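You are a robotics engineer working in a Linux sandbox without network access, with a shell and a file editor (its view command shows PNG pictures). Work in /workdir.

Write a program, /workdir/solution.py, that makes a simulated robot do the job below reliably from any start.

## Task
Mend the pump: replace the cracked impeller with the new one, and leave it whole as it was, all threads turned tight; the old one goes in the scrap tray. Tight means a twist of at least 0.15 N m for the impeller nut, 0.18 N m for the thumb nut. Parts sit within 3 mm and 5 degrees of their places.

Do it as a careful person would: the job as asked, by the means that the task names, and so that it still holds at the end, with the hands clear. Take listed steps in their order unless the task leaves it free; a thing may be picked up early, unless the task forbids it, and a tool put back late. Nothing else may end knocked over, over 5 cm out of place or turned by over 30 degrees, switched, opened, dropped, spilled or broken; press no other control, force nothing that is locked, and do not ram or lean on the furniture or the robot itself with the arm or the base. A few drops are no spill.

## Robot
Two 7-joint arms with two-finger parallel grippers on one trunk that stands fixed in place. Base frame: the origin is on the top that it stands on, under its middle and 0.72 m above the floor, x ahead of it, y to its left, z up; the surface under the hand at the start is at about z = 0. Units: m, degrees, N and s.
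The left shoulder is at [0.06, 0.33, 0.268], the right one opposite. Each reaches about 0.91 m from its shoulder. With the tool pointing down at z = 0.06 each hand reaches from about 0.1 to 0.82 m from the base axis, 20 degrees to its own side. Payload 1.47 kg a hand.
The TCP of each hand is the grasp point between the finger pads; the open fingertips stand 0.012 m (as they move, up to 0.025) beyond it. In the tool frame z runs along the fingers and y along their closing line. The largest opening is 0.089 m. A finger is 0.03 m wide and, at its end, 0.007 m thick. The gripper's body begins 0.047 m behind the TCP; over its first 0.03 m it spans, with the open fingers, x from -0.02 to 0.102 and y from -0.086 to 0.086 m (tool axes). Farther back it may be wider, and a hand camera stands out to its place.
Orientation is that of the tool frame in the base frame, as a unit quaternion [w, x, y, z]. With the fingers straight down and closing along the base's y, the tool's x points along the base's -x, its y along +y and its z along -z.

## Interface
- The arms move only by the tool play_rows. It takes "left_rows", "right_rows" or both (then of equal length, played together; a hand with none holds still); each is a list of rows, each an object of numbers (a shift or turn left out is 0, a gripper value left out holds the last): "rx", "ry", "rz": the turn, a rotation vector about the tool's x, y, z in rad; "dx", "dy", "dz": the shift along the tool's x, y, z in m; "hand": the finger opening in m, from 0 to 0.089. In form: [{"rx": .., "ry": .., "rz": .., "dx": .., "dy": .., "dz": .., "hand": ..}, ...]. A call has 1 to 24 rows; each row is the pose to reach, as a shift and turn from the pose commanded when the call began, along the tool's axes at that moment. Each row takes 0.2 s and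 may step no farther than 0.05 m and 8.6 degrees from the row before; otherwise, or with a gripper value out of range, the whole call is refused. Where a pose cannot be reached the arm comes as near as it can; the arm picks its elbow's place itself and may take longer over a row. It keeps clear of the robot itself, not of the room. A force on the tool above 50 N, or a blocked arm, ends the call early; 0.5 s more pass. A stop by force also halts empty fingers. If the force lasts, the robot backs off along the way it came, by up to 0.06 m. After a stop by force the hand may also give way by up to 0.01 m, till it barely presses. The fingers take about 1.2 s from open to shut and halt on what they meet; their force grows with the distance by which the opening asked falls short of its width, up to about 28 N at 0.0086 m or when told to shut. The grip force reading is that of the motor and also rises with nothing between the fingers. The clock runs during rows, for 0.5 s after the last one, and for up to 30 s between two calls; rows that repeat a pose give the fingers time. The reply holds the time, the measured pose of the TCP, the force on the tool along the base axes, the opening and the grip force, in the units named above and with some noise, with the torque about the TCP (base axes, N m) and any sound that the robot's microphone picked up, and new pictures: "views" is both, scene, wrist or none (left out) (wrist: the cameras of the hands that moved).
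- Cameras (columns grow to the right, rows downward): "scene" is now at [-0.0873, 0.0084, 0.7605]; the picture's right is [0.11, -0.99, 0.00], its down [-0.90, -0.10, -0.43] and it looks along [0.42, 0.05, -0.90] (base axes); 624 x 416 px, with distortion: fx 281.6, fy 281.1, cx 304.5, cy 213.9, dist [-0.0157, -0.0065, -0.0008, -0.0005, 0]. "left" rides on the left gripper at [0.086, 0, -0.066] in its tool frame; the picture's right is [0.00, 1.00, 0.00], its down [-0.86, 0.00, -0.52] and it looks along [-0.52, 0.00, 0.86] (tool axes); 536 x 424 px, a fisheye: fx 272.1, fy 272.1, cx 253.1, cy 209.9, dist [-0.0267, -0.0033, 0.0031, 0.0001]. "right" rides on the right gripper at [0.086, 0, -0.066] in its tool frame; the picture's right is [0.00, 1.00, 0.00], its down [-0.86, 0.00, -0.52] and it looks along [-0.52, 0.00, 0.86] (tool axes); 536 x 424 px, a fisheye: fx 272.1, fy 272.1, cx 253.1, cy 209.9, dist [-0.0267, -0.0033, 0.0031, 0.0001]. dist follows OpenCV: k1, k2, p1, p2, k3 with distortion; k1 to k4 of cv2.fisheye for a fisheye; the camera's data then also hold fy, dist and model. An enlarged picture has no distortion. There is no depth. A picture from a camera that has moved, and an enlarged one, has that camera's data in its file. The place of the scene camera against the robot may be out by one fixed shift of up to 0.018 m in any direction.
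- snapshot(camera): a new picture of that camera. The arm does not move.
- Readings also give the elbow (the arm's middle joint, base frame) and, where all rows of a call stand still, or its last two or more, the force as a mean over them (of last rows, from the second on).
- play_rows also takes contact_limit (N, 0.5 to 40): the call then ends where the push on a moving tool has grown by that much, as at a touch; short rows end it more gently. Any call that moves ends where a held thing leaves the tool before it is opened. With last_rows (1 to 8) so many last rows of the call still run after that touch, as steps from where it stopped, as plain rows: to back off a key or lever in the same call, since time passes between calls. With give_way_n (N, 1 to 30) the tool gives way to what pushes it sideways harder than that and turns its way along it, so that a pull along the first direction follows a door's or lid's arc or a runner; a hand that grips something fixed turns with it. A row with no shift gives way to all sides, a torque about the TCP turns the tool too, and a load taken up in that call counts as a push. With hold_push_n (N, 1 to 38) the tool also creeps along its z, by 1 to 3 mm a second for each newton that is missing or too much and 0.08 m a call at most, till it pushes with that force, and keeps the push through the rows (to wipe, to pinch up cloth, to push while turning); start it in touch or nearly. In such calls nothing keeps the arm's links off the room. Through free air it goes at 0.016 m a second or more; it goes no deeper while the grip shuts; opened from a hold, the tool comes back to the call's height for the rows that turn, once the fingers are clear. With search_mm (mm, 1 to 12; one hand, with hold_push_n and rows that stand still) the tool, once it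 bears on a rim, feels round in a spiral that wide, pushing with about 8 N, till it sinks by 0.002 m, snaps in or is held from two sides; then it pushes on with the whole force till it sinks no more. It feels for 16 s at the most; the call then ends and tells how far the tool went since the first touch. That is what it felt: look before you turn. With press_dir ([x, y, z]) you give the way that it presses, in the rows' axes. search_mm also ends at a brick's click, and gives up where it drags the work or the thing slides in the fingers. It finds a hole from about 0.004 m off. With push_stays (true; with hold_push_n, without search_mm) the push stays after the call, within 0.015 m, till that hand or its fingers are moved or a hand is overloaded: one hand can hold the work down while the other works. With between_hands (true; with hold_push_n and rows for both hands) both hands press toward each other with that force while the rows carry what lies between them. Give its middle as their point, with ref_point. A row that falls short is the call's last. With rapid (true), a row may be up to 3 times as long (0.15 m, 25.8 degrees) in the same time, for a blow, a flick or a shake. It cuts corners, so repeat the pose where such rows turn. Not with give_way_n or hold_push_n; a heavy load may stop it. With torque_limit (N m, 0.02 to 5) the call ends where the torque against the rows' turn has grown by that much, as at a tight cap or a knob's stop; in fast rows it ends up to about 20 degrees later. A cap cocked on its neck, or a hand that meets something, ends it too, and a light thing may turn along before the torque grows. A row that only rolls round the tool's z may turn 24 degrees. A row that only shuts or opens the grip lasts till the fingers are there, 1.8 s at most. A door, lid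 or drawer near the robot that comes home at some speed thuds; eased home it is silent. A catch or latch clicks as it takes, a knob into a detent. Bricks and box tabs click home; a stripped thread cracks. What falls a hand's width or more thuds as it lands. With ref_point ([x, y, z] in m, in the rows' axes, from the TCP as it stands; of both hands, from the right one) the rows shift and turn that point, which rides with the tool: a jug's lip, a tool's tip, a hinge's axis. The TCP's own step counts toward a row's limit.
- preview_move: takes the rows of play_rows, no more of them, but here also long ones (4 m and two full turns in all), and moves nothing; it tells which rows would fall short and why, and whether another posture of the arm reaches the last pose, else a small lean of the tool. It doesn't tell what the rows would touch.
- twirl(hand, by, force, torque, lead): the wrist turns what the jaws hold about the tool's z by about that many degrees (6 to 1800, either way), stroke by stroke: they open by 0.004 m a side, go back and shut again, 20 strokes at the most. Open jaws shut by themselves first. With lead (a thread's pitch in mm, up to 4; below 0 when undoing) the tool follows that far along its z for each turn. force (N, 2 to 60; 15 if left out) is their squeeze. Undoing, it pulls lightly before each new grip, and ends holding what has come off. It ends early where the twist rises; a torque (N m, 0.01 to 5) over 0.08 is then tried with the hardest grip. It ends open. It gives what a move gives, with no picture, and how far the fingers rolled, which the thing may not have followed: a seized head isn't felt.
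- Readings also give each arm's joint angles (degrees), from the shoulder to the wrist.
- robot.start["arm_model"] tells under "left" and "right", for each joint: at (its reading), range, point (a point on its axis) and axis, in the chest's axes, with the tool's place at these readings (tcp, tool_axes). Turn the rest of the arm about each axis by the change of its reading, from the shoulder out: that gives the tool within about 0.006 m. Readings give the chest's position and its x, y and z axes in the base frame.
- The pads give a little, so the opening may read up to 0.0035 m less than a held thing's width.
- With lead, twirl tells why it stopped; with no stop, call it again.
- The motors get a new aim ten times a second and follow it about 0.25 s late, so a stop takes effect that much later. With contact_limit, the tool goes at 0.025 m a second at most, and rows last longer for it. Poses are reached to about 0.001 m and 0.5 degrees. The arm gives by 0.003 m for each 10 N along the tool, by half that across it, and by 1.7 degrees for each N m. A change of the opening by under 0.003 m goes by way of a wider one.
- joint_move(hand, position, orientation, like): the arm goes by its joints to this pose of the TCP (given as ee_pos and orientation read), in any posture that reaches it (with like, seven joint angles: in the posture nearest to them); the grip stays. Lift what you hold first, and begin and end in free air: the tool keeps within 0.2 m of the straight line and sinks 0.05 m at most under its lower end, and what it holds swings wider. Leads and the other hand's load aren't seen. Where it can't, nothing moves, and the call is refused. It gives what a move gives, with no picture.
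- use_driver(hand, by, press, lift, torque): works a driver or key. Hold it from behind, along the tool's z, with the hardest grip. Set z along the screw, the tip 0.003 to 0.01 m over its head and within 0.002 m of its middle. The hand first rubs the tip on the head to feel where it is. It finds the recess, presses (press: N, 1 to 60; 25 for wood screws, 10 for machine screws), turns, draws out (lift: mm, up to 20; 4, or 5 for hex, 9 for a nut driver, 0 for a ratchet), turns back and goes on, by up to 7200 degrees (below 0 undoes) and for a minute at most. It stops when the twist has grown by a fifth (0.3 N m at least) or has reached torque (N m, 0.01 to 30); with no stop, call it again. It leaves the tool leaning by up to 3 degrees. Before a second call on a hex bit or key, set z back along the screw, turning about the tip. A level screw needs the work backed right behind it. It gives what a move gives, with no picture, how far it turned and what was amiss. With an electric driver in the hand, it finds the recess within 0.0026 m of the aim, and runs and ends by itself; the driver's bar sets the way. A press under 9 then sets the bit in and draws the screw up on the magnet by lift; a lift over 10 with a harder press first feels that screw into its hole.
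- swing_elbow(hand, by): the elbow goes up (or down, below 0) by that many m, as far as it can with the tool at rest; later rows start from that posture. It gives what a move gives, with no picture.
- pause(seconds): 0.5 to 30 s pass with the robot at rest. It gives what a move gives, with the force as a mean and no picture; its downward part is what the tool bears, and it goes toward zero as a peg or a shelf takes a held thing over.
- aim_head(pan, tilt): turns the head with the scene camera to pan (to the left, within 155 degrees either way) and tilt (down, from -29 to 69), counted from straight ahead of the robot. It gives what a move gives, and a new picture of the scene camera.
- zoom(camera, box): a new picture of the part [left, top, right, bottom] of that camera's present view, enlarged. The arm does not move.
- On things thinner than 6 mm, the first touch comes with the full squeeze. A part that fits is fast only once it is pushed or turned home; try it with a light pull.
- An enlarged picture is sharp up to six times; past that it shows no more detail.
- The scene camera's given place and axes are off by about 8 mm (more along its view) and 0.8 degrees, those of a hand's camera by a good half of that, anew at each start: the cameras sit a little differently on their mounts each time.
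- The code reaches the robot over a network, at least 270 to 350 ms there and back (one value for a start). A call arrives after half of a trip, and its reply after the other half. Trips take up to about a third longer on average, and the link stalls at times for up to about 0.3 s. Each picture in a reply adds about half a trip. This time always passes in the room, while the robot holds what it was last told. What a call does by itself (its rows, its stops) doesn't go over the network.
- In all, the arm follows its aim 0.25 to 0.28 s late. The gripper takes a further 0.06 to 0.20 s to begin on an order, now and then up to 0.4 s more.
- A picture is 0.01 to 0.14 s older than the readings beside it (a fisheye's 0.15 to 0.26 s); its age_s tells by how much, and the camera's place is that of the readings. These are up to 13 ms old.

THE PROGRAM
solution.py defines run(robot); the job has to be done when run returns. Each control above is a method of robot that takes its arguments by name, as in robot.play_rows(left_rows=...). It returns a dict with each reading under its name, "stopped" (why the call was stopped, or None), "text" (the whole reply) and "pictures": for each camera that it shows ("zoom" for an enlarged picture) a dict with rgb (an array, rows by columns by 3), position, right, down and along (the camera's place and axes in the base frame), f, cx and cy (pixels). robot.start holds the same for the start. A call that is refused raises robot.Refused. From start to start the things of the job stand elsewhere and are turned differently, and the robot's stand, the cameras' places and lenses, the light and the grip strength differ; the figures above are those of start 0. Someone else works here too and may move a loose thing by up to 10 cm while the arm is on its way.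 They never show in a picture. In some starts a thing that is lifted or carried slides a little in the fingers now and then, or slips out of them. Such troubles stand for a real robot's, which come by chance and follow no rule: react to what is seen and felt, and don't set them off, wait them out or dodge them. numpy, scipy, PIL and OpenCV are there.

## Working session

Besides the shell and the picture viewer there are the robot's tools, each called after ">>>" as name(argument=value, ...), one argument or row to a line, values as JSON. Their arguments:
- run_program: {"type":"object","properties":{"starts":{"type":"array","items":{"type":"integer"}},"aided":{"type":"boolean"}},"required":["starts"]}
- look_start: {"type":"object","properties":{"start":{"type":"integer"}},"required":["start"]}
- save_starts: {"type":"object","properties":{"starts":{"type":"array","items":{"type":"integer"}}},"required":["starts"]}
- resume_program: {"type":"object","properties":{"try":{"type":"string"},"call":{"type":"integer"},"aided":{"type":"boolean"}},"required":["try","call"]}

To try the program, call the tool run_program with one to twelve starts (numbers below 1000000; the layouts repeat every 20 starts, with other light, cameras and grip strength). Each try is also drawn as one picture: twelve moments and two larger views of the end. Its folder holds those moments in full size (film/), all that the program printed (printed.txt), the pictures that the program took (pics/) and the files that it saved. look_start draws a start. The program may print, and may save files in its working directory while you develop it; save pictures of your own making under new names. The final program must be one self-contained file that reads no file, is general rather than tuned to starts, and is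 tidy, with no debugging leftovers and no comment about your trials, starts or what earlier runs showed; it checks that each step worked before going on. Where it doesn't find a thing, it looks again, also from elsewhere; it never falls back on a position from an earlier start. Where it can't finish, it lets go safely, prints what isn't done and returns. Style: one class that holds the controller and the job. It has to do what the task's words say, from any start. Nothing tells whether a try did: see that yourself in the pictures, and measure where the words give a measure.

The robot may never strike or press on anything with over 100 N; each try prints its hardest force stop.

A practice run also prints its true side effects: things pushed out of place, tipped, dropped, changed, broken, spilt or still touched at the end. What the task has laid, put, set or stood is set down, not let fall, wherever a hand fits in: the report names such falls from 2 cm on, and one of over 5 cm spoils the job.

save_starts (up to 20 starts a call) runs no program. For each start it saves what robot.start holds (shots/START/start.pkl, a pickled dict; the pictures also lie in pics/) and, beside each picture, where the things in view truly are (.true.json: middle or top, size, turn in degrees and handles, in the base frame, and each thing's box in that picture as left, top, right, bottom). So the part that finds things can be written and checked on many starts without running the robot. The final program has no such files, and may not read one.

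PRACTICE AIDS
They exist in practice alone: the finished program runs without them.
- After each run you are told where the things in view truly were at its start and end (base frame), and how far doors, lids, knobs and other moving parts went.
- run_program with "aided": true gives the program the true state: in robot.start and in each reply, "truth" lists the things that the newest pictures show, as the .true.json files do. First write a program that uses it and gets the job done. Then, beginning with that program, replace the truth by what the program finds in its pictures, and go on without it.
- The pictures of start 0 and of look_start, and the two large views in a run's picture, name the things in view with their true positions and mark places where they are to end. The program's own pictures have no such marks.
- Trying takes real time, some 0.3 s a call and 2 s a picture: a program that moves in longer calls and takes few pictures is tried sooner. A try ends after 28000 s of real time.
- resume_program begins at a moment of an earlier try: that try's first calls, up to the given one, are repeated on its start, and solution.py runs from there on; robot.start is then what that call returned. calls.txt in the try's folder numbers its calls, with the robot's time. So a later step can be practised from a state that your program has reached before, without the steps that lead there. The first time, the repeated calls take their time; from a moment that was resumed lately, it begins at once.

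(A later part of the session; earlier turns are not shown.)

```bash
cd /workdir && sed -n 521,1043p src/d_class.py
```

```text
        right, down, along = CAMERA_AXES @ axes.T
        lens = self.robot.start["pictures"][self.hand]
        view = self.view_of({**lens, "position": self.tcp + axes @ CAMERA_PLACE,
                             "right": right, "down": down, "along": along}, self.hand)
        corners = project(view, middle + radius * np.vstack([view["axes"].T, -view["axes"].T]))
        size = np.array(lens["rgb"].shape[1::-1])
        half = np.clip(np.ptp(corners, axis=0).max() / 2, 30, size[1] / 2)
        centre = np.clip((corners.max(0) + corners.min(0)) / 2, half, size - half)
        box = np.rint([*(centre - half), *(centre + half)]).astype(int).tolist()
        return self.command("zoom", camera=self.hand, box=box)["pictures"]["zoom"]

    def trace(self, part, guess, reach, sweep=0):
        """Look closely for an upright part. Gives the picture, the pixel of its top and its fitted pose, or None."""
        top = np.array([0, 0, part.face])
        picture = self.close_picture(guess[:3] + 0.8 * top, part.extent + reach + 0.004)
        view = self.view_of(picture, self.hand)
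        pose, share = fit_outline(view, part.shape, guess, reach, sweep)
        rise, lean = (0.003, 7) if self.hand in self.mounts else (0.025, 12)
        if share < part.match or abs(pose[2] - guess[2]) > rise or np.hypot(*pose[4:]) > lean:
            return None
        pose[:2] = placed(pose, np.array([0, 0, part.height / 2]))[:2]
        return picture, project(view, pose[:3] + top), pose

    def locate(self, part, guess, reach, sweep=0):
        """The pose (x, y, z, turn) of a part that stands upright at the guess's height, or None."""
        traced = self.trace(part, guess, reach, sweep)
        if traced is None:
            return None
        picture, pixel, pose = traced
        place = on_plane(self.view_of(picture, self.hand), pixel, guess[2] + part.face)
        return np.array([*place[:2], guess[2], pose[3]])

    def seen_in_place(self, part, shift, turn):
        """The part's pose, if the hand's camera shows it within that shift and turn of its place on the pump."""
        pose = self.locate(part, part.seat, 0.006, max(turn, 15))
        if (pose is None or np.linalg.norm(pose[:2] - part.seat[:2]) > shift
                or abs(wrap(pose[3] - part.seat[3], part.period)) > turn):
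            raise RuntimeError(f"the {part.name} is not seen in its place on the pump")
        return pose

    # Finding things

    def set_pump(self, studs):
        """Work out where each part belongs from the places of the near and the far stud."""
        for part in self.things[:-1]:
            part.seat[[0, 1, 3]] = *studs.mean(0), heading_of(studs[1] - studs[0])
        for nut, stud in zip(self.thumb_nuts, studs):
            nut.seat[:2] = stud
        for part in self.things:
            if part.where == "pump":
                part.pose = part.seat.copy()

    def survey(self):
        self.views = [self.note_bench(view) for view in self.head_views()]
        sights = [studs for studs in map(pump_in, self.views) if studs is not None]
        for hand in BASES:
            if not sights:
                self.use(hand)
                sights = [studs for studs in map(pump_in, self.views_from_above(self.ready_pose()[:2]))
                          if studs is not None]
        if not sights:
            raise RuntimeError("no pump is seen")
        studs = sights[-1]
        self.helper, self.worker = sorted(BASES, key=lambda hand: np.linalg.norm(studs.mean(0) - BASES[hand]))
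        self.set_pump(studs[np.argsort(np.linalg.norm(studs - BASES[self.worker], axis=1))])

    def calibrate(self):
        """From views of the thumb nuts from all sides, find the studs and how the hand's camera really sits."""
        self.use(self.worker)
        middle, line = self.guard.seat[:2].copy(), self.wrist_yaw(self.guard.seat, self.guard.seat[3], 180)
        studs = np.array([nut.seat[:2] for nut in self.thumb_nuts])
        sights = []
        for shift, z, turn in ((0, 0.32, 0), (0, 0.22, 90), (0.03, 0.21, 45), (-0.03, 0.21, -45), (0, 0.22, -90)):
            place = studs.mean(0) + shift * unit(line)
            self.map_obstacles()
            yaw, room = self.roomiest_yaw(place, z, line + turn + np.array([0, 15, 30]) * np.sign(turn))
            if room < 0.01:
                continue
            self.travel([*place, z, yaw])
            for k, nut in enumerate(self.thumb_nuts):
                reach = 0.016 if any(sight[0] == k for sight in sights) else 0.04
                traced = self.trace(nut, np.array([*studs[k], *nut.seat[2:]]), reach)
                if traced:
                    sights.append((k, *traced[:2]))
                    studs[k] = on_plane(self.view_of(traced[0], self.hand), traced[1], STUD_NUT_TOP)[:2]

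        def misses(unknown):
            self.mounts[self.hand] = unknown[:6]
            return np.concatenate([on_plane(self.view_of(picture, self.hand), pixel, STUD_NUT_TOP)[:2] * 1000
                                   - unknown[6:].reshape(2, 2)[k] for k, picture, pixel in sights])

        if len(sights) < 6:
            raise RuntimeError("the thumb nuts are not seen clearly")
        unknown = least_squares(lambda u: np.r_[2 * np.arcsinh(misses(u) / 0.3), u[:3] / 5, u[3:6] / 0.5],
                                np.r_[np.zeros(6), studs.ravel() * 1000]).x
        studs = unknown[6:].reshape(2, 2) / 1000
        if (np.percentile(np.abs(misses(unknown)), 80) > 0.6
                or abs(np.linalg.norm(studs[1] - studs[0]) - 2 * STUD_OFFSET) > 0.0015):
            del self.mounts[self.hand]
            raise RuntimeError("the views of the thumb nuts disagree")
        self.set_pump(studs)
        self.bare[:] = False
        for view in self.views:
            view["position"] = view["position"] + [*(studs.mean(0) - middle), 0]
            self.note_bench(view)
        self.views = [*self.views_from_above(studs.mean(0)), *self.views]
        self.map_obstacles()
        for thing in (self.new, self.tray):
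            seen = [patch for view in self.views for patch in self.candidates(view, thing)
                    if thing is self.tray or three_bladed(patch)]
            if seen:
                thing.where, thing.pose = "bench", np.array([*seen[0].place[:2], 0, 0])

    def candidates(self, view, thing):
        """Patches of the picture that may be the thing, on the bench or on the pump; the likeliest come first."""
        found = [patch for patch in patches(view, thing.colour, 0.6 * thing.height, thing.patch)
                 if patch.on_bench > 0.35]
        if thing is not self.tray:
            found = [patch for patch in found if self.heights[cells(*patch.place[:2])] < 0.2]
        if thing is not self.tray and thing.pose is not None:
            found += [patch for z, holder in ((0.11, self.guard.seat), (0.02, self.tray.pose)) if holder is not None
                      for patch in patches(view, thing.colour, z, thing.patch)
                      if np.linalg.norm(patch.place[:2] - holder[:2]) < 0.12]
        twins = [other for other in self.things
                 if other is not thing and other.colour == thing.colour and other.where in AT_REST]
        found = [patch for patch in found if self.unblocked(view, patch.place) and all(
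            np.linalg.norm(on_plane(view, patch.pixel, twin.pose[2] + 0.012)[:2] - twin.pose[:2]) > 0.02
            for twin in twins)]
        return sorted(found, key=lambda patch: (
            thing is self.new and not three_bladed(patch),
            -patch.on_bench if thing.pose is None else np.linalg.norm(patch.place[:2] - thing.pose[:2])))

    def search_views(self):
        """Ever more pictures to look for a thing in: from where the hand is, from the head, then from all over."""
        if self.hand not in self.raised:
            hand, place = self.hand, self.aim[:2]
            yield self.hand_view()
            self.use(hand)
            yield from self.views_from_above(place)
        if not self.held:
            yield from list(self.head_views())[::-1]
            for hand, heading in itertools.product((self.worker, self.helper), (50, 80, 10, -40)):
                self.use(hand)
                yield from self.views_from_above(self.base + 0.36 * unit(-heading * np.sign(self.base[1])))

    def hands_for(self, place, first, slack=0.0):
        """Work with each arm in turn that reaches the place, with empty fingers out of its camera's way."""
        for hand in [self.hand] if self.held else sorted(BASES, key=lambda other: other != first):
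            if REACH[0] - slack < np.linalg.norm(place[:2] - BASES[hand]) < REACH[1]:
                self.use(hand)
                if not self.held and self.gap < WIDE - 0.005:
                    self.move(grip=WIDE)
                yield hand

    def tray_pose(self):
        seen = patches(self.hand_view(), "orange", 0.025, self.tray.patch)
        return np.array([*seen[0].place[:2], 0, 0]) if seen else None

    def hover(self, thing, hand):
        """Bring a hand, this one if it can, over the thing so that it could go down to it."""
        for _ in self.hands_for(thing.pose, hand):
            round_about = self.wrist_yaw(thing.pose) + np.arange(-WRIST_RANGE, WRIST_RANGE + 1, 10)
            along_ears = [thing.pose[3] + np.array([0, 180])] * (thing is self.guard)
            for yaws in (*along_ears, round_about, *np.array_split(round_about, 5)):
                self.map_obstacles(thing)
                yaw, room = self.roomiest_yaw(thing.pose, thing.depth, yaws)
                if room > 0.015 * (len(yaws) == 2) and self.travel_over([*thing.pose[:2], thing.depth + 0.06, yaw]):
                    return True
        return False

    def approach(self, thing, hand):
        """Stop over a thing and take its pose closely. Tells whether it stands upright about where it was thought to."""
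        for _ in range(3):
            if thing.where != "bench" or not self.hover(thing, hand):
                break
            pose = self.tray_pose() if thing is self.tray else self.locate(thing, thing.pose, 0.025, thing.period // 2)
            if pose is None:
                break
            change, thing.pose = pose - thing.pose, pose
            if np.linalg.norm(change[:2]) < 0.012 and (thing is not self.guard or abs(change[3]) < 15):
                return True
        if thing.where == "bench":
            thing.where = "unsure"
        return False

    def inspect(self, thing, place):
        """From views on all sides of the place, find how a thing lies: its foot's middle and its axes, or None."""
        for _ in self.hands_for(place, self.worker, slack=0.05):
            looks, seen = 0, []
            for turn in (-140, -70, 0, 70, 140)[::1 if self.yaw < self.wrist_yaw(place) else -1]:
                yaw = self.wrist_yaw(place) + turn
                if not self.travel_over([*(place[:2] + 0.025 * unit(yaw)), place[2] + 0.07 + thing.extent, yaw]):
                    continue
                looks, view = looks + 1, self.hand_view()
                misses = [(np.linalg.norm(on_plane(view, patch.pixel, place[2]) - place), patch)
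                          for patch in self.candidates(view, thing)]
                miss, patch = min(misses, key=lambda pair: pair[0], default=(1, None))
                seen += [patch] * int(miss < 0.08)
                if len(seen) > 1:
                    place = meeting_point([patch.view for patch in seen], [patch.pixel for patch in seen])
                    if not -0.02 < place[2] < 0.22:
                        return None
            if len(seen) > 1:
                foot, axes, score = fit_solid(seen, thing.shape, [self.floor_at(place), PUMP_TOP, thing.seat[2]])
                return (foot, axes) if score > 0.62 else None
            if looks > 2:
                break
        return None

    def floor_at(self, place):
        in_tray = self.tray.where == "bench" and np.linalg.norm(place[:2] - self.tray.pose[:2]) < 0.05
        return TRAY_FLOOR * in_tray

    def find(self, thing):
        """Search for a thing that is not where it was: its foot's middle and its axes."""
        tried = []
        for patch in (patch for view in self.search_views() for patch in self.candidates(view, thing)):
            if all(np.linalg.norm(patch.place - place) > 0.025 for place in tried):
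                tried.append(patch.place)
                lie = self.inspect(thing, patch.place)
                if lie:
                    return lie
        raise RuntimeError(f"the {thing.name} is not found")

    def visit(self, thing, hand=None):
        """Find a thing wherever it is by now, have it stand upright on the bench, and stop over it."""
        for _ in range(5):
            if self.approach(thing, hand or self.worker):
                return
            foot, axes = self.find(thing)
            thing.pose = np.array([*foot[:2], self.floor_at(foot), heading_of(axes[:, 0])])
            thing.where = "bench" if thing is self.tray or (axes[2, 2] > 0.9 and foot[2] < 0.015) else "unsure"
            if self.approach(thing, hand or self.worker):
                return
            if thing is not self.tray:
                self.rescue(thing, foot, axes)
        raise RuntimeError(f"the {thing.name} does not stand where a hand can get at it")

    # Handling parts

    def grasp(self, part, tcp=None, opening=None):
        """Go down round the part from above and shut the fingers on it, by default where it is held upright."""
        part.askew = tcp is not None
        tcp = tcp if part.askew else part.pose[:3] + [0, 0, part.depth]
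        opening = opening or part.width + (0.016 if self.hand in self.mounts else 0.026)
        self.move([*(tcp[:2] - self.aim[:2]), 0], grip=opening)
        if self.lower(tcp[2]) and self.tcp[2] > tcp[2] + (0.006 if part.askew else 0.002):
            raise RuntimeError(f"the fingers met something on their way to the {part.name}")
        self.centre(tcp[:2])
        self.move(grip=0)
        if self.gap < 0.008 or (not part.askew and abs(self.gap - part.width) > 0.004):
            raise RuntimeError(f"the fingers did not close on the {part.name}")

    def take(self, part):
        """Note that the part is in the hand, and lift it clear."""
        part.where, part.turn = "hand", part.pose[3] - self.yaw
        self.back_off(least=0.02)

    def draw_out(self, part):
        """Pull the gripped part up by feel, giving way wherever it binds."""
        top = self.aim[2] + 0.03
        for _ in range(4):
            if not self.lift(top - self.aim[2], pace=0.005, contact_limit=14):
                return
            self.give_way(self.feel())
        raise RuntimeError(f"the {part.name} does not come off")

    def pick_up(self, part, hand):
        """Get the part into this hand; where only the other hand gets at it, that one passes it by way of the bench."""
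        for _ in range(2):
            if self.held:
                self.lay_down(shared=self.hand != hand)
            if part.where in ("pump", "loose"):
                self.take_off(part, hand)
            else:
                self.visit(part, hand)
                self.grasp(part)
                self.take(part)
            if self.hand == hand:
                return
        raise RuntimeError(f"the {hand} hand cannot get at the {part.name}")

    def tight_grip(self, tcp, heading, tilt):
        """The pose about the tcp at which the hand fits in best, turned to the heading if there is one, and its room."""
        yaws = self.wrist_yaw(tcp) + np.arange(-WRIST_LIMIT, WRIST_LIMIT + 1, 3)
        poses = np.array([[*(tcp[:2] + shift * unit(yaw)), tcp[2] + rise, yaw]
                          for yaw in yaws for shift in np.linspace(-0.009, 0.009, 5) for rise in (0, 0.006)])
        rooms = self.clearance(poses, tilt)
        for spot in self.bad_spots:
            rooms -= 0.006 * (np.abs(poses - spot) < [0.006, 0.006, 0.01, 8]).all(1)
        aside = 0 if heading is None else np.abs(wrap(poses[:, 3] - heading))
        best = np.argmax(np.minimum(rooms, 0.006) + 0.01 * np.minimum(rooms, 0.03) - 1e-5 * aside
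                         - 5e-5 * np.minimum(aside, 180 - aside) - 0.3 * np.linalg.norm(poses[:, :3] - tcp, axis=1))
        return poses[best], rooms[best]

    def rescue(self, part, foot, axes):
        """Pick up a part that lies askew or on the pump, and set it on the bench as upright as the wrist can."""
        lean, heading = np.degrees(np.arccos(axes[2, 2].clip(-1, 1))), heading_of(axes[:, 2])
        hold, opening = part.depth - 0.016, part.width + 0.018
        if part.shape == "impeller" and lean > 60:
            hold, opening = 0.0095, WIDEST
        elif part is self.guard:
            hold += 0.011 * np.sin(np.radians(lean))
        tcp = foot + hold * axes[:, 2] + [0, 0, 0.016 if opening < WIDEST else 0.005]
        tcp[2] = max(tcp[2], 0.028 + PUMP_TOP * (tcp[2] > PUMP_TOP + 0.015))
        for _ in self.hands_for(tcp, self.worker):
            self.map_obstacles(part)
            grips = [(*self.tight_grip(tcp, heading if 15 < lean < 165 else None, tilt), tilt) for tilt in (0, LEAN_AWAY)]
            pose, room, tilt = max(grips, key=lambda grip: min(grip[1], 0))
            if room > -0.025 and self.travel_over(pose + [0, 0, 0.03 + part.extent, 0]):
                break
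        else:
            raise RuntimeError(f"the {part.name} lies where no hand fits in")
        part.pose = np.array([*foot, heading if lean > 15 else heading_of(axes[:, 0])])
        self.bad_spots.append(pose)
        self.move(tilt=tilt)
        self.grasp(part, pose[:3], opening)
        self.bad_spots.pop()
        part.askew = lean > 15 or tilt != 0
        self.draw_out(part)
        self.take(part)
        righting = (lean >= 165 or (lean > 30 and abs(wrap(pose[3] - heading)) < 30)) and self.hand == self.worker
        self.lay_down(self.hand != self.worker, np.minimum(lean, TILTS) if righting else [0])

    def free_spot(self, shared, tilt):
        """The best pose at which to set the held part on the bench, and its merit; a shared spot is one for both arms."""
        part, places = self.held, GRID[::4, ::4, :2].reshape(-1, 2)
        own, other = (np.linalg.norm(places - self.base * [1, side], axis=1) for side in (1, -1))
        places = places[(places[:, 0] > (0.05 if tilt else 0.15)) & (own > (0.23 if tilt else 0.27)) & (own < 0.6)
                        & (other > 0.27) & (other < (0.62 if shared else 2))]
        z = 0.08 + part.extent if tilt else part.depth
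        poses = np.array([[*place, z, self.wrist_yaw(place) + side * turn]
                          for place in places for turn in range(60 if tilt else 0, 151, 15) for side in (1, -1)
                          if tilt or not part.askew or abs(wrap(side * turn + part.turn)) < 130])
        rooms = self.clearance(poses, tilt)
        costs = 1e-5 * np.abs(poses[:, 3] - self.yaw) + 0.08 * np.linalg.norm(poses[:, :2] - self.aim[:2], axis=1)
        if tilt:
            wrists = poses[:, :2] - WRIST_ABOVE * unit(tilt)[1] * unit(poses[:, 3]).T
            rooms[np.abs(np.linalg.norm(wrists - self.base, axis=1) - 0.4) > 0.18] = -1
            costs += 0.1 * np.maximum(0.08 - wrists[:, 0], 0) + 0.0015 * (TILTS[0] - tilt)
        elif part.askew:
            # The next grip has to be along the part's axis.
            rooms = np.minimum(rooms, self.clearance(poses + [0, 0, 0, part.turn]))
        if shared:
            partner = self.helper if self.hand == self.worker else self.worker
            rooms = np.minimum(rooms, self.clearance(poses, hand=partner) - 0.008)
        on_the_way = np.linspace([*self.aim, self.yaw], poses * [1, 1, 0, 1] + [0, 0, self.aim[2], 0], 6)[1:]
        costs += 0.02 * (np.min([self.clearance(stops) for stops in on_the_way], 0) < -0.02)
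        for spot in self.bad_spots:
            costs += 0.03 * (np.linalg.norm(poses[:, :2] - spot[:2], axis=1) < 0.05)
        merits = np.interp(rooms, (0.003, 0.015, 0.025, 0.045), (0, 0.035, 0.045, 0.049), left=-np.inf) - costs
        return poses[merits.argmax()], merits.max()

    def lay_down(self, shared=False, tilts=(0,)):
        """Set the held part on a free spot, with the hand at one of these tilts."""
        self.map_obstacles()
        spot, merit, tilt = max(((*self.free_spot(shared, tilt), tilt) for tilt in tilts), key=lambda way: way[1])
        if merit == -np.inf:
            raise RuntimeError("there is no free spot on the bench")
        self.bad_spots.append(spot)
        self.travel(spot + [0, 0, 0 if tilt else 0.04, 0])
        self.move(tilt=tilt)
        self.set_down(spot[:2], 0)
        self.bad_spots.pop()

    def set_down(self, place, floor):
        part = self.held
        self.move([*(place - self.aim[:2]), 0])
        if not self.lower(floor + 0.015, 4) or self.tcp[2] > floor + part.depth + (0.035 if part.askew else 0.01):
            self.bare[np.linalg.norm(GRID[..., :2] - place, axis=-1) < 0.03] = False
            raise RuntimeError(f"the {part.name} did not come down on a free surface")
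        part.where, part.pose = "unsure" if part.askew else "bench", np.array([*place, floor, self.yaw + part.turn])
        self.lift(0.06, grip=min(self.gap + 0.018, WIDEST))
        if part.askew:
            self.back_off()
            return
        pose = self.locate(part, part.pose, 0.012, 20)
        if pose is None:
            raise RuntimeError(f"the {part.name} is not seen standing where it was set down")
        part.pose = pose

    def over_seat(self, part, hand):
        """Bring a hand, this one if it can, over the part's place on the pump, with a held part the right way round."""
        next(self.hands_for(part.seat, hand), None)
        self.map_obstacles()
        z = 0.18 + part.depth if self.held else 0.22
        if hasattr(part, "pitch"):
            yaws = part.stroke[1:] if self.held else None
        elif self.held:
            yaws = part.seat[3] - part.turn + np.arange(0, 360, part.period)
            if part is not self.guard:
                yaws = yaws[np.abs(wrap(yaws - self.guard.seat[3], 180)) < 62]
        else:
            yaws = self.guard.seat[3] + np.array([0, 180])
        self.travel([*part.seat[:2], z, self.roomiest_yaw(part.seat, z, yaws)[0]])

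    def take_off(self, part, hand):
        self.over_seat(part, hand)
        if hasattr(part, "pitch"):
            self.unscrew(part)
        else:
            self.grasp(part)
            part.where = "loose"
            self.draw_out(part)
        self.take(part)

    def give_way(self, force):
        """Shift the hand sideways to where the force pushes it."""
        self.move([*np.clip(force[:2] * 0.00015, -0.0015, 0.0015), 0])

    def line_up(self, part):
        """See how the held part sits in the fingers, and bring it just over its seat, the right way round."""
        self.over_seat(part, self.hand)
        traced = self.trace(part, np.array([*(self.tcp - [0, 0, part.depth]), self.yaw + part.turn]), 0.006, 15)
        # The fingers centre the part between them; it can only be off along their width.
        offset = (traced[2][:2] - self.tcp[:2]) @ unit(self.yaw) if traced else np.inf
        if abs(offset) > 0.005:
            raise RuntimeError(f"the {part.name} sits badly in the fingers")
        place = part.seat[:2] - offset * unit(self.yaw)
        turn = 0 if hasattr(part, "pitch") else wrap(part.seat[3] - traced[2][3], 60)
        self.move([*place, part.seat[2] + part.depth + part.entry + 0.018] - self.aim, turn, turn_pace=8)

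    def slide_on(self, part):
        """Lower the impeller on to its shaft, or the guard on to its studs, and let go once it is home."""
        self.line_up(part)
        home, rest = part.seat[2] + part.depth, self.force
        for wiggle in (0, 0, 3, -6, 3, 0):
            self.lower(home - 0.005, 8, 0.004)
            part.pose = np.array([*part.seat[:2], self.tcp[2] - part.depth, part.seat[3]])
            if self.tcp[2] < home + 0.002:
                break
            self.lift(-0.0015)
            force = self.feel() - rest
            self.lift(0.0045)
            self.give_way(force)
            self.move(turn=wiggle * (0.3 if part is self.guard else 1))
        else:
            raise RuntimeError(f"the {part.name} does not go home")
        part.where = "loose"

    # Threads

    def on_thread(self, rest):
        """Whether a light pull on the gripped nut is resisted."""
        for rise in (0.003, 0.002, 0.002):
            self.lift(rise)
            if self.force[2] - rest[2] < -4:
                return True
        return False

    def unscrew(self, nut):
        """Undo a nut stroke by stroke; ends gripping it, free of its thread."""
        low, high = nut.stroke = self.turn_range(nut.seat[2] + nut.depth)
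        rest = self.feel()
        self.move(turn=low - self.yaw)
        self.grasp(nut)
        nut.where = "loose"
        for _ in range(int(MOST_TURNS * 360 / (high - low))):
            rise = nut.pitch * (high - low) / 360
            self.move((0, 0, rise), high - low, grip=0)
            nut.pose[2] += rise
            if abs(self.gap - nut.width) > 0.004:
                nut.where = "lost"
                raise RuntimeError(f"the {nut.name} is no longer between the fingers")
            if nut.pose[2] > nut.seat[2] + nut.entry / 2 and not self.on_thread(rest):
                return
            self.move((0, 0, nut.pose[2] + nut.depth - self.aim[2]), low - high, grip=nut.width + 0.012)
        raise RuntimeError(f"the {nut.name} does not come off")

    def feel_in(self):
        """Press the held nut on the end of its thread and feel round till it drops over it."""
        reply = self.command("play_rows", **{self.hand + "_rows": [{"dz": 0}] * 3}, hold_push_n=8, search_mm=3)
        self.note_stop()
        self.check_hold(reply["stopped"])

    def start_thread(self, nut):
        """Set the held nut on its thread and turn it till a light pull no longer takes it off."""
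        self.line_up(nut)
        (low, high), rest, axis = nut.stroke, self.force, nut.seat[:2]
        entry = nut.seat[2] + nut.depth + nut.entry
        for tries in range(4):
            self.move(turn=high - self.yaw, about=axis)
            if not self.lower(entry - 0.008, 6, 0.003):
                raise RuntimeError(f"the {nut.name} did not meet its thread")
            if tries or self.tcp[2] > entry + 0.0015:
                self.feel_in()
            fall = 0.001 + nut.pitch * (high - low) / 360
            self.move((0, 0, -fall), low - self.yaw, about=axis, torque_limit=0.1)
            nut.pose = np.array([*axis, self.tcp[2] - nut.depth, 0])
            if self.on_thread(rest):
                nut.where = "loose"
                return
        raise RuntimeError(f"the {nut.name} does not start on its thread")

    def screw_on(self, nut):
        """Start the held nut on its thread, run it down and turn it tight."""
        self.start_thread(nut)
        low, high = nut.stroke
        self.move(grip=nut.width + 0.012)
        self.swing_to(np.array([*nut.seat[:2], nut.pose[2] + nut.depth, self.yaw]))
        for _ in range(int(MOST_TURNS * 360 / (high - low))):
            z = max(nut.pose[2], nut.seat[2]) + nut.depth
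            self.move((0, 0, z - self.aim[2]), high - self.yaw, grip=nut.width + 0.012)
            fall = min(nut.pitch * (high - low) / 360, z - nut.depth - nut.seat[2])
            stopped = self.move((0, 0, -fall), low - high, grip=nut.width - 0.004, torque_limit=SEATED_TWIST)
            left = nut.pose[2] - nut.seat[2] - nut.pitch * (high - self.yaw) / 360
            nut.pose[2] = nut.seat[2] + max(left, -0.002)
            if left < (0.003 if stopped else -0.002) and self.tighten(nut):
                return
        raise RuntimeError(f"the {nut.name} does not come tight")

    def tighten(self, nut):
        """Turn the nut slowly with the hardest grip; then tell whether, gripped anew, it withstands its twist."""
        low, high = nut.stroke
        for twist, turn in ((MOST_TWIST, 60), (nut.twist, 45)):
            self.move(grip=nut.width + 0.012)
            self.swing_to(np.array([*nut.seat[:2], nut.seat[2] + nut.depth, (low + high + turn) / 2]))
            withstood = self.move(turn=-turn, grip=0, turn_pace=3, torque_limit=twist)
        return withstood


def run(robot):
    PumpRepair(robot).run()
```

```bash
cd /workdir && cat src/b_outline.py src/c_colour.py src/_dev.py; cat build.sh; cat lf.sh tr.sh
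```

```text
def arc(radius, z, middle=0, span=360, x=0):
    angles = np.linspace(middle - span / 2, middle + span / 2, int(span / 10) + 1)
    return np.column_stack([(radius * unit(angles)).T + [x, 0], np.full(len(angles), z)])


def chain(corners, pieces):
    return [np.linspace(a, b, pieces + 3)[1:-1] for a, b in zip(corners[:-1], corners[1:])]


def lathed(profile):
    """Points of a convex turned shape, given as (radius, z) pairs."""
    return np.concatenate([arc(radius, z) for radius, z in profile])


def blades():
    """For each blade of an impeller, its two sides and its rim."""
    t = np.linspace(-1, 1, 9)
    edges = [*chain([[12, 8.9, 16], [25, 17.9, 15.4]], 5), *chain([[12, -8.9, 3], [25, -17.9, 3.6]], 5),
             np.column_stack([36.2 - 3.2 * t * t, 15 * t, 9.5 + 4.1 * t])]
    return [[edge @ turned([0, 0, angle]) for edge in edges] for angle in (0, 120, 240)]


def solid(shape):
    """A part as convex pieces, in mm in its own frame."""
    if shape == "thumb nut":
        return [lathed([(13.8, 5.5), (13.8, 19)]), lathed([(8, 0), (8, 6)])]
    if shape == "cap nut":
        return [lathed([(12.5, 0), (12.5, 12), (9.8, 17), (6.6, 19.5), (3, 21)])]
    if shape == "tray":
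        return [np.array(list(itertools.product((-58, 58), (-58, 58), (0, 30))))]
    if shape == "impeller":
        return [lathed([(11.7, 0), (11.7, 30)])] + [np.vstack([*edges, [0, 0, 9.5]]) for edges in blades()]
    return [lathed([(45, 0), (45, 67)]), lathed([(12, 67), (12, 87)]),
            np.array(list(itertools.product((-77, 77), (-13, 13), (63, 67))))]


def silhouette(points, eye):
    """The contour of a convex piece, seen from an eye above it."""
    shadow = (points[:, :2] - eye[:2]) / (eye[2] - points[:, 2:])
    order = cv2.convexHull(shadow.astype(np.float32), returnPoints=False)[:, 0]
    return points[np.r_[order, order[0]]]


def outline(shape, eye):
    """Edges of a part seen from the eye, in mm in its own frame: the round ones, and those that show its turn."""
    front = heading_of(eye)
    if shape == "thumb nut":
        return [silhouette(solid(shape)[0], eye), arc(13.8, 19, front, 160), arc(4.5, 19)], []
    if shape == "cap nut":
        return [silhouette(solid(shape)[0], eye), arc(11.6, 12, front, 140)], []
    if shape == "impeller":
        bore = chain([[*(6.2 * unit(a)), 30] for a in range(0, 361, 60)], 6)
        return [arc(11.7, 30), arc(5.7, 30)], sum(blades(), bore)
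    ears = [arc(5, 67, x=63), *chain([[48, 13, 67], [73, 13, 67]], 8), *chain([[48, -13, 67], [73, -13, 67]], 8),
            *chain([[77, -9, 67], [77, 9, 67]], 6)]
    return [arc(45, 67), arc(41, 67), arc(11, 86.5)], ears + [line * [-1, 1, 1] for line in ears]


def placed(pose, points):
    """Points of a part in the base frame; a pose is x, y, z, turn and the leans about x and y."""
    return points @ (turned([pose[4], pose[5], 0]) @ turned([0, 0, pose[3]])).T + pose[:3]


def edge_pieces(lines):
    return np.concatenate([np.stack([line[:-1], line[1:]], 1) for line in lines]) / 1000


def edge_pixels(view, pieces):
    """Middles and normals of edge pieces in the picture."""
    ends = project(view, pieces)
    along = ends[..., 1, :] - ends[..., 0, :]
    along /= np.linalg.norm(along, axis=-1, keepdims=True) + 1e-9
    return ends.mean(-2), along[..., ::-1] * [1, -1]


def contrast(image, pixels, normals, width):
    """How much the colour changes across each pixel along its normal."""
    a, b = sample(image, pixels + width * normals), sample(image, pixels - width * normals)
    inside = (np.abs(pixels / image.shape[1::-1] - 0.5) < 0.5 - (width + 2) / image.shape[0]).all(-1)
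    return np.linalg.norm(a - b, axis=-1) * inside


def fit_outline(view, shape, guess, reach, sweep):
    """Lay a part's outline on the edges of a close picture.

    The place is sought within reach of the guess and the turn within sweep of it. Returns the
    pose and the share of the outline that lies on an edge.
    """
    pose = np.array([*guess, 0, 0], float)
    mm = view["f"] / max((pose[:3] - view["position"]) @ view["axes"][:, 2], 0.05) / 1000
    tones = np.log(view["rgb"].astype(np.float32) + 25)

    def edges():
        eye = (view["position"] - pose[:3]) @ (placed(pose, np.eye(3)) - pose[:3]).T
        return outline(shape, eye * 1000)

    soft = cv2.GaussianBlur(tones, (0, 0), max(0.35 * mm, 1))

    def best(candidates):
        pixels, normals = edge_pixels(view, candidates)
        return np.argmax(np.tanh(contrast(soft, pixels, normals, max(0.6 * mm, 1.5)) / 0.4).mean(-1))

    steps = np.arange(-reach, reach + 1e-4, 0.001)
    shifts = np.array([[x, y, 0] for x in steps for y in steps])
    round_edges, marks = edges()
    pose[:3] += shifts[best(placed(pose, edge_pieces(round_edges)) + shifts[:, None, None])]
    if marks:
        turns = np.arange(-sweep, sweep + 0.5)
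        pose[3] += turns[best(np.array([placed(pose + [0, 0, 0, t, 0, 0], edge_pieces(marks)) for t in turns]))]

    sharp = cv2.GaussianBlur(tones, (0, 0), max(0.1 * mm, 0.8))
    scale = np.array([0.001, 0.001, 0.001, bool(marks), 1, 1])
    for window in (1.5, 1.0, 0.7, 0.7):
        round_edges, marks = edges()
        pieces = edge_pieces(round_edges[:1 if shape == "impeller" else None] + marks)
        pixels, normals = edge_pixels(view, placed(pose, pieces))
        offsets = np.linspace(-1, 1, 31) * max(window * mm, 3)
        strength = contrast(sharp, pixels[:, None] + offsets[:, None] * normals[:, None], normals[:, None],
                            max(0.15 * mm, 1))
        peak = strength.argmax(1)
        weight = np.tanh(strength.max(1) / 0.3) * (peak > 0) * (peak < 30)
        found = pixels + offsets[peak, None] * normals

        def misses(change):
            moved = project(view, placed(pose + change * scale, pieces)).mean(1)
            return ((moved - found) * normals).sum(1) / mm

        change = least_squares(lambda c: np.r_[weight * misses(c), 0.02 * c], np.zeros(6),
                               loss="soft_l1", f_scale=0.1).x
        on_edge = (np.abs(misses(change)) < max(0.35, 1.2 / mm)) & (weight > 0.25)
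        pose = pose + change * scale
    return pose, on_edge.mean()


def fit_solid(seen, shape, floors):
    """How a part lies, from its coloured patch in several views and the heights of what it may rest on.

    Returns the middle of its foot, its axes, and how well that fits.
    """
    centre = np.array([0, 0, SHAPES[shape]["height"] / 2])
    pieces = [piece / 1000 - centre for piece in solid(shape)]
    views = [patch.view for patch in seen]
    place = meeting_point(views, [patch.pixel for patch in seen])
    scales = [40 / np.ptp(patch.contour, axis=0).max() for patch in seen]

    def drawn(polygons, middle, scale):
        canvas = np.zeros((64, 64), np.uint8)
        for polygon in polygons:
            corners = np.rint(16 * ((polygon - middle) * scale + 32)).astype(np.int32)
            cv2.fillPoly(canvas, [corners], 255, cv2.LINE_AA, 4)
        return canvas

    masks = [drawn([patch.contour], patch.pixel, scale) for patch, scale in zip(seen, scales)]

    def compare(angles):
        axes = Rotation.from_euler("ZYZ", angles, degrees=True).as_matrix()
        overlaps, pixels = [], []
        for patch, scale, mask in zip(seen, scales, masks):
            hulls = [cv2.convexHull(project(patch.view, piece @ axes.T + place).astype(np.float32)) for piece in pieces]
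            rough = drawn(hulls, patch.pixel, scale)
            shift = (centroid(rough) - 32) / scale
            model = drawn(hulls, patch.pixel + shift, scale * np.sqrt(mask.sum() / (rough.sum() + 1)).clip(0.88, 1.05))
            overlaps.append(np.minimum(model, mask).sum() / np.maximum(model, mask).sum())
            pixels.append(project(patch.view, place) - shift)
        middle = meeting_point(views, pixels)
        hovering = np.abs(middle[2] + (np.vstack(pieces) @ axes[2]).min() - np.array(floors)).min()
        unlikely = 0.05 * min(hovering / 0.005, 1)**2 + 0.02 * min(abs(wrap(angles[1], 90)) / 20, 1)
        return middle - axes @ centre, axes, np.mean(overlaps) - unlikely, overlaps

    def misfit(angles):
        return -compare(angles)[2]

    starts = [min(itertools.product(range(0, 360, 20), [lean], range(0, SHAPES[shape]["period"], 20)), key=misfit)
              for lean in np.linspace(0, 180, 9)]
    fits = [minimize(misfit, start, method="Nelder-Mead",
                     options=dict(initial_simplex=start + 10 * np.eye(4, 3), xatol=0.5, maxfev=80)) for start in starts]
    foot, axes, score, overlaps = compare(min(fits, key=lambda fit: fit.fun).x)
    unhidden = [patch for patch, overlap in zip(seen, overlaps) if overlap > min(*overlaps, 0.84)]
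    return fit_solid(unhidden, shape, floors) if 2 <= len(unhidden) < len(seen) else (foot, axes, score)
def tones(view):
    """Log brightness, red against green, and blue against green, for each pixel."""
    red, green, blue = cv2.split(np.log(cv2.GaussianBlur(view["rgb"].astype(np.float32), (0, 0), 0.8) + 4))
    return cv2.merge([(red + green + blue) / 3, red - green, blue - green])


def coloured(tone, colour):
    """Which pixels have the colour; their tones are counted from those of the bench."""
    light, red, blue = np.moveaxis(tone, -1, 0)
    if colour == "bench":
        return (np.abs(blue - red) < 0.065) & (np.abs(blue + red) < 0.05) & (light > -0.9) & (light < 0.35)
    if colour == "white":
        return (np.abs(red - 0.03) < 0.11) & (np.abs(blue + 0.04) < 0.12)
    if colour == "blue":
        return (red < -0.2) & (blue > 0.22)
    if colour == "brass":
        return (blue < np.where(light > 0.3, -0.25, -0.48)) & (red > -0.12) & (red < 0.42)
    if colour == "red":
        return (red > 0.55) & (blue > -0.45)
    if colour == "tan":
        return (np.abs(red - 0.22) < 0.13) & (np.abs(blue + 0.38) < 0.18)
    return (red > 0.5) & (blue < -0.5)


def disc(radius):
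    return cv2.getStructuringElement(cv2.MORPH_ELLIPSE, (2 * radius + 1,) * 2)


def over_surround(values, span):
    """By how much each pixel's value exceeds the usual one round it, for values within span of zero."""
    steps = np.clip(128 + 128 * values / span, 0, 255).astype(np.uint8)
    return values - (cv2.medianBlur(steps, 131) - 127.5) * span / 128


def patches(view, colour, z, width):
    """Patches of the colour that suit a thing of that width at height z, with the share of bench round each."""
    tone = view["tone"]
    core = coloured(tone, colour)
    masks = [core]
    if colour == "white":
        # Only its lit faces are brighter than the bench; the others are merely a little warmer.
        warmth = over_surround(cv2.GaussianBlur(tone[..., 1] - tone[..., 2], (0, 0), 1), 0.25)
        shaded = core & (warmth > 0.045) & (tone[..., 0] > -0.6)
        core = core & (over_surround(tone[..., 0], 1.5) > 0.17) & (tone[..., 0] > -0.08)
        masks = [core | shaded, core]
    bench = coloured(tone, "bench")
    found = []
    for mask in masks:
        mask = cv2.morphologyEx(mask.astype(np.uint8), cv2.MORPH_CLOSE, disc(2))
        for contour in cv2.findContours(mask, cv2.RETR_EXTERNAL, cv2.CHAIN_APPROX_NONE)[0]:
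            rim = cv2.convexHull(on_plane(view, contour, z)[..., :2].astype(np.float32))
            place = np.array([*centroid(rim), z])
            if (0.4 < cv2.contourArea(rim) / (np.pi / 4 * width**2) < 2.6
                    and all(np.linalg.norm(place - other.place) > width / 3 for other in found)):
                patch = cv2.drawContours(np.zeros_like(mask), [contour], 0, 1, -1)
                surround = cv2.dilate(patch, disc(9)) > cv2.dilate(patch, disc(4))
                if core[patch > 0].mean() > 0.25:
                    found.append(SimpleNamespace(view=view, contour=contour[:, 0], pixel=centroid(contour),
                                                 place=place, on_bench=bench[surround].mean()))
    return found


def three_bladed(patch):
    """Whether the brightness rises and falls three times round a point near the patch's middle."""
    angles = np.arange(0, 360, 10)
    steps = np.arange(-0.012, 0.013, 0.003)
    ring = np.column_stack([(0.026 * unit(angles)).T + patch.place[:2], np.full(len(angles), 0.01)])
    light = sample(patch.view["tone"], project(patch.view, [ring + [x, y, 0] for x in steps for y in steps]))[..., 0]
    swing = np.abs((light * np.exp(3j * np.radians(angles))).mean(1))
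    return bool(np.any((2 * swing**2 > 0.5 * light.var(1)) & (swing > 0.07)))


def pump_in(view):
    """The places of the two thumb nuts with the guard between them, or None."""
    nuts = [patch.place[:2] for patch in patches(view, "brass", 0.155, 0.029)]
    guards = [patch.place[:2] for patch in patches(view, "blue", 0.13, 0.11)]
    pairs = [(abs(np.linalg.norm(a - b) - 0.126) + np.linalg.norm((a + b) / 2 - guard) / 2, a, b)
             for i, a in enumerate(nuts) for b in nuts[:i] for guard in guards]
    miss, a, b = min(pairs, key=lambda pair: pair[0], default=(1, None, None))
    return np.array([a, b]) if miss < 0.02 else None


# ---- DEV ----
import sys, pickle, time, traceback
np.set_printoptions(precision=1, suppress=True, linewidth=200)
FITS = []; CAP = 1900
_fit = fit_outline
def fit_outline(view, shape, guess, *a, **k):
    pose, share = _fit(view, shape, guess, *a, **k)
    v = {x: y for x, y in view.items() if x != 'rgb'}; v['jpg'] = cv2.imencode('.jpg', view['rgb'], [1, 97])[1]
    FITS.append((v, shape, np.array(guess), a, k, pose, share))
    print('   FIT', len(FITS) - 1, shape, 'at', pose[:3] * 1000, 'd', (pose[:3] - guess[:3]) * 1000, pose[3:], 'q %.2f' % share)
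    return pose, share
_solid = fit_solid
LIES = []
def fit_solid(seen, shape, floors):
    foot, axes, q = _solid(seen, shape, floors)
    LIES.append((shape, [(dict({x: y for x, y in p.view.items() if x not in ('rgb', 'tone')}, jpg=cv2.imencode('.jpg', p.view['rgb'], [1, 97])[1]), p.contour) for p in seen], foot, axes, q, Dev.truth.copy()))
    print('   LIE', len(LIES) - 1, shape, len(seen), 'foot', foot * 1000, 'lean %.0f head %.0f q %.2f' % (np.degrees(np.arccos(axes[2, 2].clip(-1, 1))), heading_of(axes[:, 2]), q), [(t['centre'], t.get('tilt')) for n, t in Dev.truth.items() if n.split()[-1] == shape.split()[-1]])
    return foot, axes, q
class Dev(PumpRepair):
    truth = {}
    n = 0
    def command(self, name, **k):
        try: r = super().command(name, **k)
        except RuntimeError as e: print('   REFUSED', name, k, e); raise
        self.n += 1
        if self.reading['time_s'] > CAP: raise ValueError('time cap')
        if r.get('truth'): Dev.truth = {'%d %s' % (i, t['name']): t for i, t in enumerate(r['truth'])}
        rows = [v for a, v in k.items() if a.endswith('_rows')]
        kk = {a: v for a, v in k.items() if not a.endswith('_rows') and a not in ('orientation', 'like', 'box', 'hand', 'position', 'camera', 'seconds')}
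        if rows: kk['rows'] = '%d g%s %s' % (len(rows[0]), rows[0][0].get('hand'), np.array([rows[0][-1].get(x, 0) * s for x, s in (('dx', 1000), ('dy', 1000), ('dz', 1000), ('rz', -57.3), ('ry', 57.3))])[:5 if rows[0][-1].get('ry') else 4])
        extra = [l for l in r['text'].split('\n') if not l.startswith(('time_s', 'left_', 'right_', 'chest', 'head pan')) and 'joints allow' not in l and 'picture' not in l]
        h = self.hand; R = self.reading
        st = '' if not h or name in ('zoom', 'snapshot', 'preview_move') else '%s %s yaw %.0f F %s Tz %s gap %.1f' % (h[0], self.tcp * 1000, heading_of(self.tool_axes()[:, 0]), R[h + '_ft_force'], R[h + '_ft_torque'][2], self.gap * 1000)
        if name == "joint_move" or (self.tilt or rows and rows[0][-1].get("ry")) and st: st += " q %s" % np.array(R[k.get("hand", h) + "_joint angles"]).astype(int)
        print('[%d] %.0f' % (self.n, R['time_s']), '<'.join(f.name for f in traceback.extract_stack()[-2:-5:-1]), kk or '', st, r['stopped'] or '', [x for x in extra if x != r['stopped']] or '')
        if name == 'zoom' and self.held: print('   TRUE in hand', [(t['name'], (t['centre'] - self.tcp) * 1000, t.get('tilt')) for t in r.get('truth', []) if np.linalg.norm(t.get('centre', 9) - self.tcp) < .06])
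        return r
    def attempt(self, label, step, args):
        state = {k: v for k, v in self.__dict__.items() if k not in ('robot', 'views', 'room', 'reading')}
        pickle.dump(state, open('state_%03d.pkl' % self.n, 'wb'))
        print('STEP', label, 'call', self.n)
        ok = super().attempt(label, step, args)
        if self.levels is not None and 'take off the cr' in label or 'find the new' in label or not ok:
            h = sum((r == 0) * 1. for r in self.room) if self.room is not None else self.bare * 1.
            cv2.imwrite('map_%03d.png' % self.n, cv2.applyColorMap((h / h.max() * 255).astype(np.uint8)[::-1, ::-1], 2))
        return ok
def run(robot):
    out = sys.stdout; sys.stdout = open('log.txt', 'w', buffering=1); t = time.process_time()
    try: Dev(robot).run()
    except Exception: print(traceback.format_exc())
    finally:
        pickle.dump(FITS, open('fits.pkl', 'wb')); pickle.dump(LIES, open('lies.pkl', 'wb')); print('cwd', __import__('os').getcwd(), file=open('cwd.txt', 'w')); sys.stdout = out
        L = open('log.txt').read().split('\n'); print('\n'.join([L[-2][:60] or L[-3]]), 'troubles', sum(l.startswith('Trouble') for l in L))
cd /workdir; { cat src/_head.py; for f in a_geom b_outline c_colour d_class; do echo; echo; cat src/$f.py; done; [ "$1" = final ] || cat src/_dev.py; } > solution.py; python3 -c "import solution" && python3 -m pyflakes solution.py 2>/dev/null; wc -l solution.py
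# usage: lf.sh run from to [width] : compact log
bash lg.sh $1 $2 $3 400 | sed -E 's/\((left|right) hand\): the force on the tool changed.*//; s/stopped in row/stop/; s/ Tz [-0-9.]+//; s/\[hardest press.*//; s/\((left|right) hand\)//' | grep -v hands_for | cut -c1-${4:-140}; echo
# usage: tr.sh NNN : troubles of each try
for d in runs/$1_*; do echo "== $d"; awk '/^\[[0-9]+\]/{n=$1;t=$2} /^Trouble/{sub(/Trouble in /,""); if ($0!=last) print n,t,$0; last=$0} /hardest press/{match($0,/hardest press[^]]*/); print "   PRESS",n,substr($0,RSTART,100)}' $d/log.txt | cut -c1-${2:-170}; done
```

```bash
cd /workdir && grep -h "leant on" runs/017_start0/log.txt | cut -c1-900 | head -4; ls runs/017_start0 runs/017_start0/film | head -60; cat shots/0/pics/000_scene.true.json | head -c 3000; grep -h "lay_down<rescue" runs/017_*/log.txt runs/016_*/log.txt runs/015_*/log.txt | cut -c1-220
```

```text
[316] 742 move<lay_down<rescue {'rows': '12 gNone [ 0.  0.  0. -0. 70.]'} r [157.6 -91.6  95.5] yaw 127 F [0.7, 0.4, -0.9] Tz 0.0 gap 28.1 q [  89  -35  -74  172   36   42 -134] stopped in row 12 (right hand): the arm was blocked (forearm on something outside); the commanded pose is now the measured one ['the right forearm leant on something, up to 50 N', 'hardest press of base, trunk or arm so far: 49 N', 'stops so far: 1']
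[346] 803 move<lift<lower {'contact_limit': 4, 'rows': '17 gNone [-78.    0.   28.4  -0. ]'} r [218.1 -72.   86.3] yaw 119 F [-0.1, 0.3, -1.2] Tz 0.0 gap 27.4 q [ 122  -20 -108  160   61   56 -158] stopped in row 4 (right hand): the arm was blocked (forearm on something outside); the commanded pose is now the measured one ['the right forearm leant on something, up to 74 N', 'hardest press of base, trunk or arm so far: 70 N', 'stops so far: 2']
runs/017_start0:
calls.txt
cwd.txt
film
film.png
fits.pkl
lies.pkl
log.txt
map_031.png
pics
printed.txt
solution.py
state_000.pkl
state_005.pkl
state_027.pkl
state_031.pkl
state_071.pkl
state_114.pkl
state_129.pkl
state_168.pkl
state_174.pkl
state_193.pkl
state_224.pkl
state_264.pkl
state_283.pkl
state_485.pkl
state_524.pkl

runs/017_start0/film:
00_0s.png
01_26s.png
02_72s.png
03_140s.png
04_203s.png
05_288s.png
06_405s.png
07_564s.png
08_738s.png
09_915s.png
10_1075s.png
11_1224s.png
{"time_s": 0.0, "things": [{"name": "new impeller", "centre": [0.121, -0.054, 0.015], "size": [0.067, 0.072, 0.03], "yaw": 145.0, "tilt": 0, "foot_top_z": [0.0, 0.03], "box": [324, 249, 349, 274]}, {"name": "impeller guard", "centre": [0.17, 0.113, 0.117], "size": [0.155, 0.09, 0.087], "yaw": -135.0, "tilt": 0, "foot_top_z": [0.073, 0.16], "box": [251, 202, 296, 248]}, {"name": "impeller nut", "centre": [0.17, 0.113, 0.12], "size": [0.025, 0.025, 0.021], "yaw": -135.0, "tilt": 0, "foot_top_z": [0.11, 0.131], "box": [268, 223, 279, 230]}, {"name": "thumb nut", "centre": [0.214, 0.158, 0.149], "size": [0.028, 0.028, 0.019], "yaw": -135.0, "tilt": 0, "foot_top_z": [0.14, 0.159], "box": [251, 195, 263, 207]}, {"name": "thumb nut", "centre": [0.125, 0.069, 0.149], "size": [0.028, 0.028, 0.019], "yaw": -135.0, "tilt": 0, "foot_top_z": [0.14, 0.159], "box":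 [282, 231, 294, 245]}, {"name": "cracked impeller", "centre": [0.168, 0.111, 0.095], "size": [0.067, 0.072, 0.03], "yaw": -135.0, "tilt": 0, "foot_top_z": [0.08, 0.11], "box": [261, 216, 286, 236]}, {"name": "pump scrap", "top": [0.449, 0.371, 0.004], "size": [0.109, 0.114], "yaw": -135.0}, {"name": "leaflet", "centre": [0.497, 0.053, 0.133], "size": [0.42, 0.193, 0.265], "yaw": -139.0, "tilt": 0, "foot_top_z": [0.0, 0.265], "box": [254, 78, 385, 211]}, {"name": "scrap tray", "centre": [0.449, 0.371, 0.015], "size": [0.115, 0.12, 0.03], "yaw": -135.0, "tilt": 0, "foot_top_z": [0.0, 0.03], "box": [189, 130, 238, 172]}]}[316] 742 move<lay_down<rescue {'rows': '12 gNone [ 0.  0.  0. -0. 70.]'} r [157.6 -91.6  95.5] yaw 127 F [0.7, 0.4, -0.9] Tz 0.0 gap 28.1 q [  89  -35  -74  172   36   42 -134] stopped in row 12 (right hand): the arm wa
[345] 800 move<lay_down<rescue {'rows': '12 gNone [ 0.  0.  0. -0. 70.]'} r [220.1 -69.9  97.5] yaw 119 F [0.7, 0.7, -0.2] Tz 0.04 gap 27.4 q [ 115  -22 -101  160   59   55 -155]  ['hardest press of base, trunk or arm so
[404] 910 move<lay_down<rescue {'rows': '12 gNone [ 0.  0.  0. -0. 70.]'} r [ 320.  -230.2   98.3] yaw -39 F [-0.5, -0.1, -0.2] Tz 0.01 gap 27.2 q [-24 -20  94 164 -56  58 156]  ['hardest press of base, trunk or arm so f
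[429] 965 move<lay_down<rescue {'rows': '12 gNone [ 0.  0.  0. -0. 70.]'} r [ 320.3 -230.1   98.2] yaw -39 F [-0.2, 0.3, -1.0] Tz 0.01 gap 26.8 q [-24 -20  95 163 -56  58 155]  ['hardest press of base, trunk or arm so fa
[386] 904 move<lay_down<rescue {'rows': '12 gNone [ 0.  0.  0. -0. 70.]'} r [360.1 -10.1  97.6] yaw 107 F [0.6, 0.0, 0.0] Tz 0.02 gap 27.7 q [  22   18   -3  138   84   71 -155]  
[417] 964 move<lay_down<rescue {'rows': '12 gNone [ 0.  0.  0. -0. 70.]'} r [360.2 -10.   97.9] yaw 107 F [-0.1, -1.0, -0.5] Tz 0.0 gap 28.2 q [  21   17   -2  138   84   71 -155]  
[408] 901 move<lay_down<rescue {'rows': '12 gNone [ 0.  0.  0. -0. 70.]'} r [220.9 -50.   98.4] yaw 135 F [-0.1, -0.4, -0.4] Tz 0.01 gap 28.0 q [  60   16  -39  145   66   88 -164]  
[434] 955 move<lay_down<rescue {'rows': '12 gNone [ 0.  0.  0. -0. 70.]'} r [179.4 -49.3  97.9] yaw 142 F [0.3, -0.4, -1.0] Tz 0.01 gap 26.8 q [  72   16  -45  147   65   89 -165]  
[453] 1046 move<lay_down<rescue {'rows': '12 gNone [ 0.  0.  0. -0. 70.]'} r [ 100.  -109.7   97.9] yaw 154 F [-0.3, 0.1, -0.2] Tz -0.02 gap 26.8  
[514] 1162 move<lay_down<rescue {'rows': '12 gNone [ 0.  0.  0. -0. 70.]'} r [ 199.6 -110.    98.5] yaw 133 F [0.4, 0.5, -1.7] Tz -0.02 gap 29.7  ['hardest press of base, trunk or arm so far: 57 N', 'stops so far: 1']
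[179] 386 move<lay_down<rescue {'rows': '12 gNone [ 0.  0.  0. -0. 70.]'} l [140.1 109.9  97.9] yaw 140 F [0.2, 0.4, -0.8] Tz 0.02 gap 27.6  
[222] 472 move<lay_down<rescue {'rows': '12 gNone [ 0.  0.  0. -0. 70.]'} l [139.3 110.3  98.4] yaw 139 F [-0.2, 0.3, -1.2] Tz 0.01 gap 27.4  
[244] 519 move<lay_down<rescue {'rows': '12 gNone [ 0.  0.  0. -0. 70.]'} l [139.1 109.8  98.4] yaw 140 F [-0.1, -0.3, -1.0] Tz 0.04 gap 27.5  
[363] 835 move<lay_down<rescue {'rows': '12 gNone [ 0.  0.  0. -0. 70.]'} r [140.4 -90.   99. ] yaw 177 F [0.0, -1.0, -1.0] Tz -0.02 gap 27.5  
[388] 886 move<lay_down<rescue {'rows': '12 gNone [ 0.  0.  0. -0. 70.]'} r [140.3 -89.6  98.3] yaw 177 F [-0.4, 0.1, -0.2] Tz -0.02 gap 28.9  
[412] 944 move<lay_down<rescue {'rows': '12 gNone [ 0.  0.  0. -0. 70.]'} r [140.2 -89.6  98.5] yaw 176 F [0.9, 0.4, -0.7] Tz -0.01 gap 27.9  
[436] 1000 move<lay_down<rescue {'rows': '12 gNone [ 0.  0.  0. -0. 70.]'} r [139.5 -89.2  97.7] yaw 176 F [0.0, -0.2, 0.0] Tz -0.02 gap 29.0  
[460] 1052 move<lay_down<rescue {'rows': '12 gNone [ 0.  0.  0. -0. 70.]'} r [140.7 -89.6  98.2] yaw 177 F [-0.2, -0.1, -1.4] Tz 0.01 gap 27.3  
[485] 1110 move<lay_down<rescue {'rows': '12 gNone [ 0.  0.  0. -0. 70.]'} r [140.8 -89.4  98.1] yaw 177 F [-0.5, -0.6, 1.2] Tz 0.02 gap 28.8  
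```

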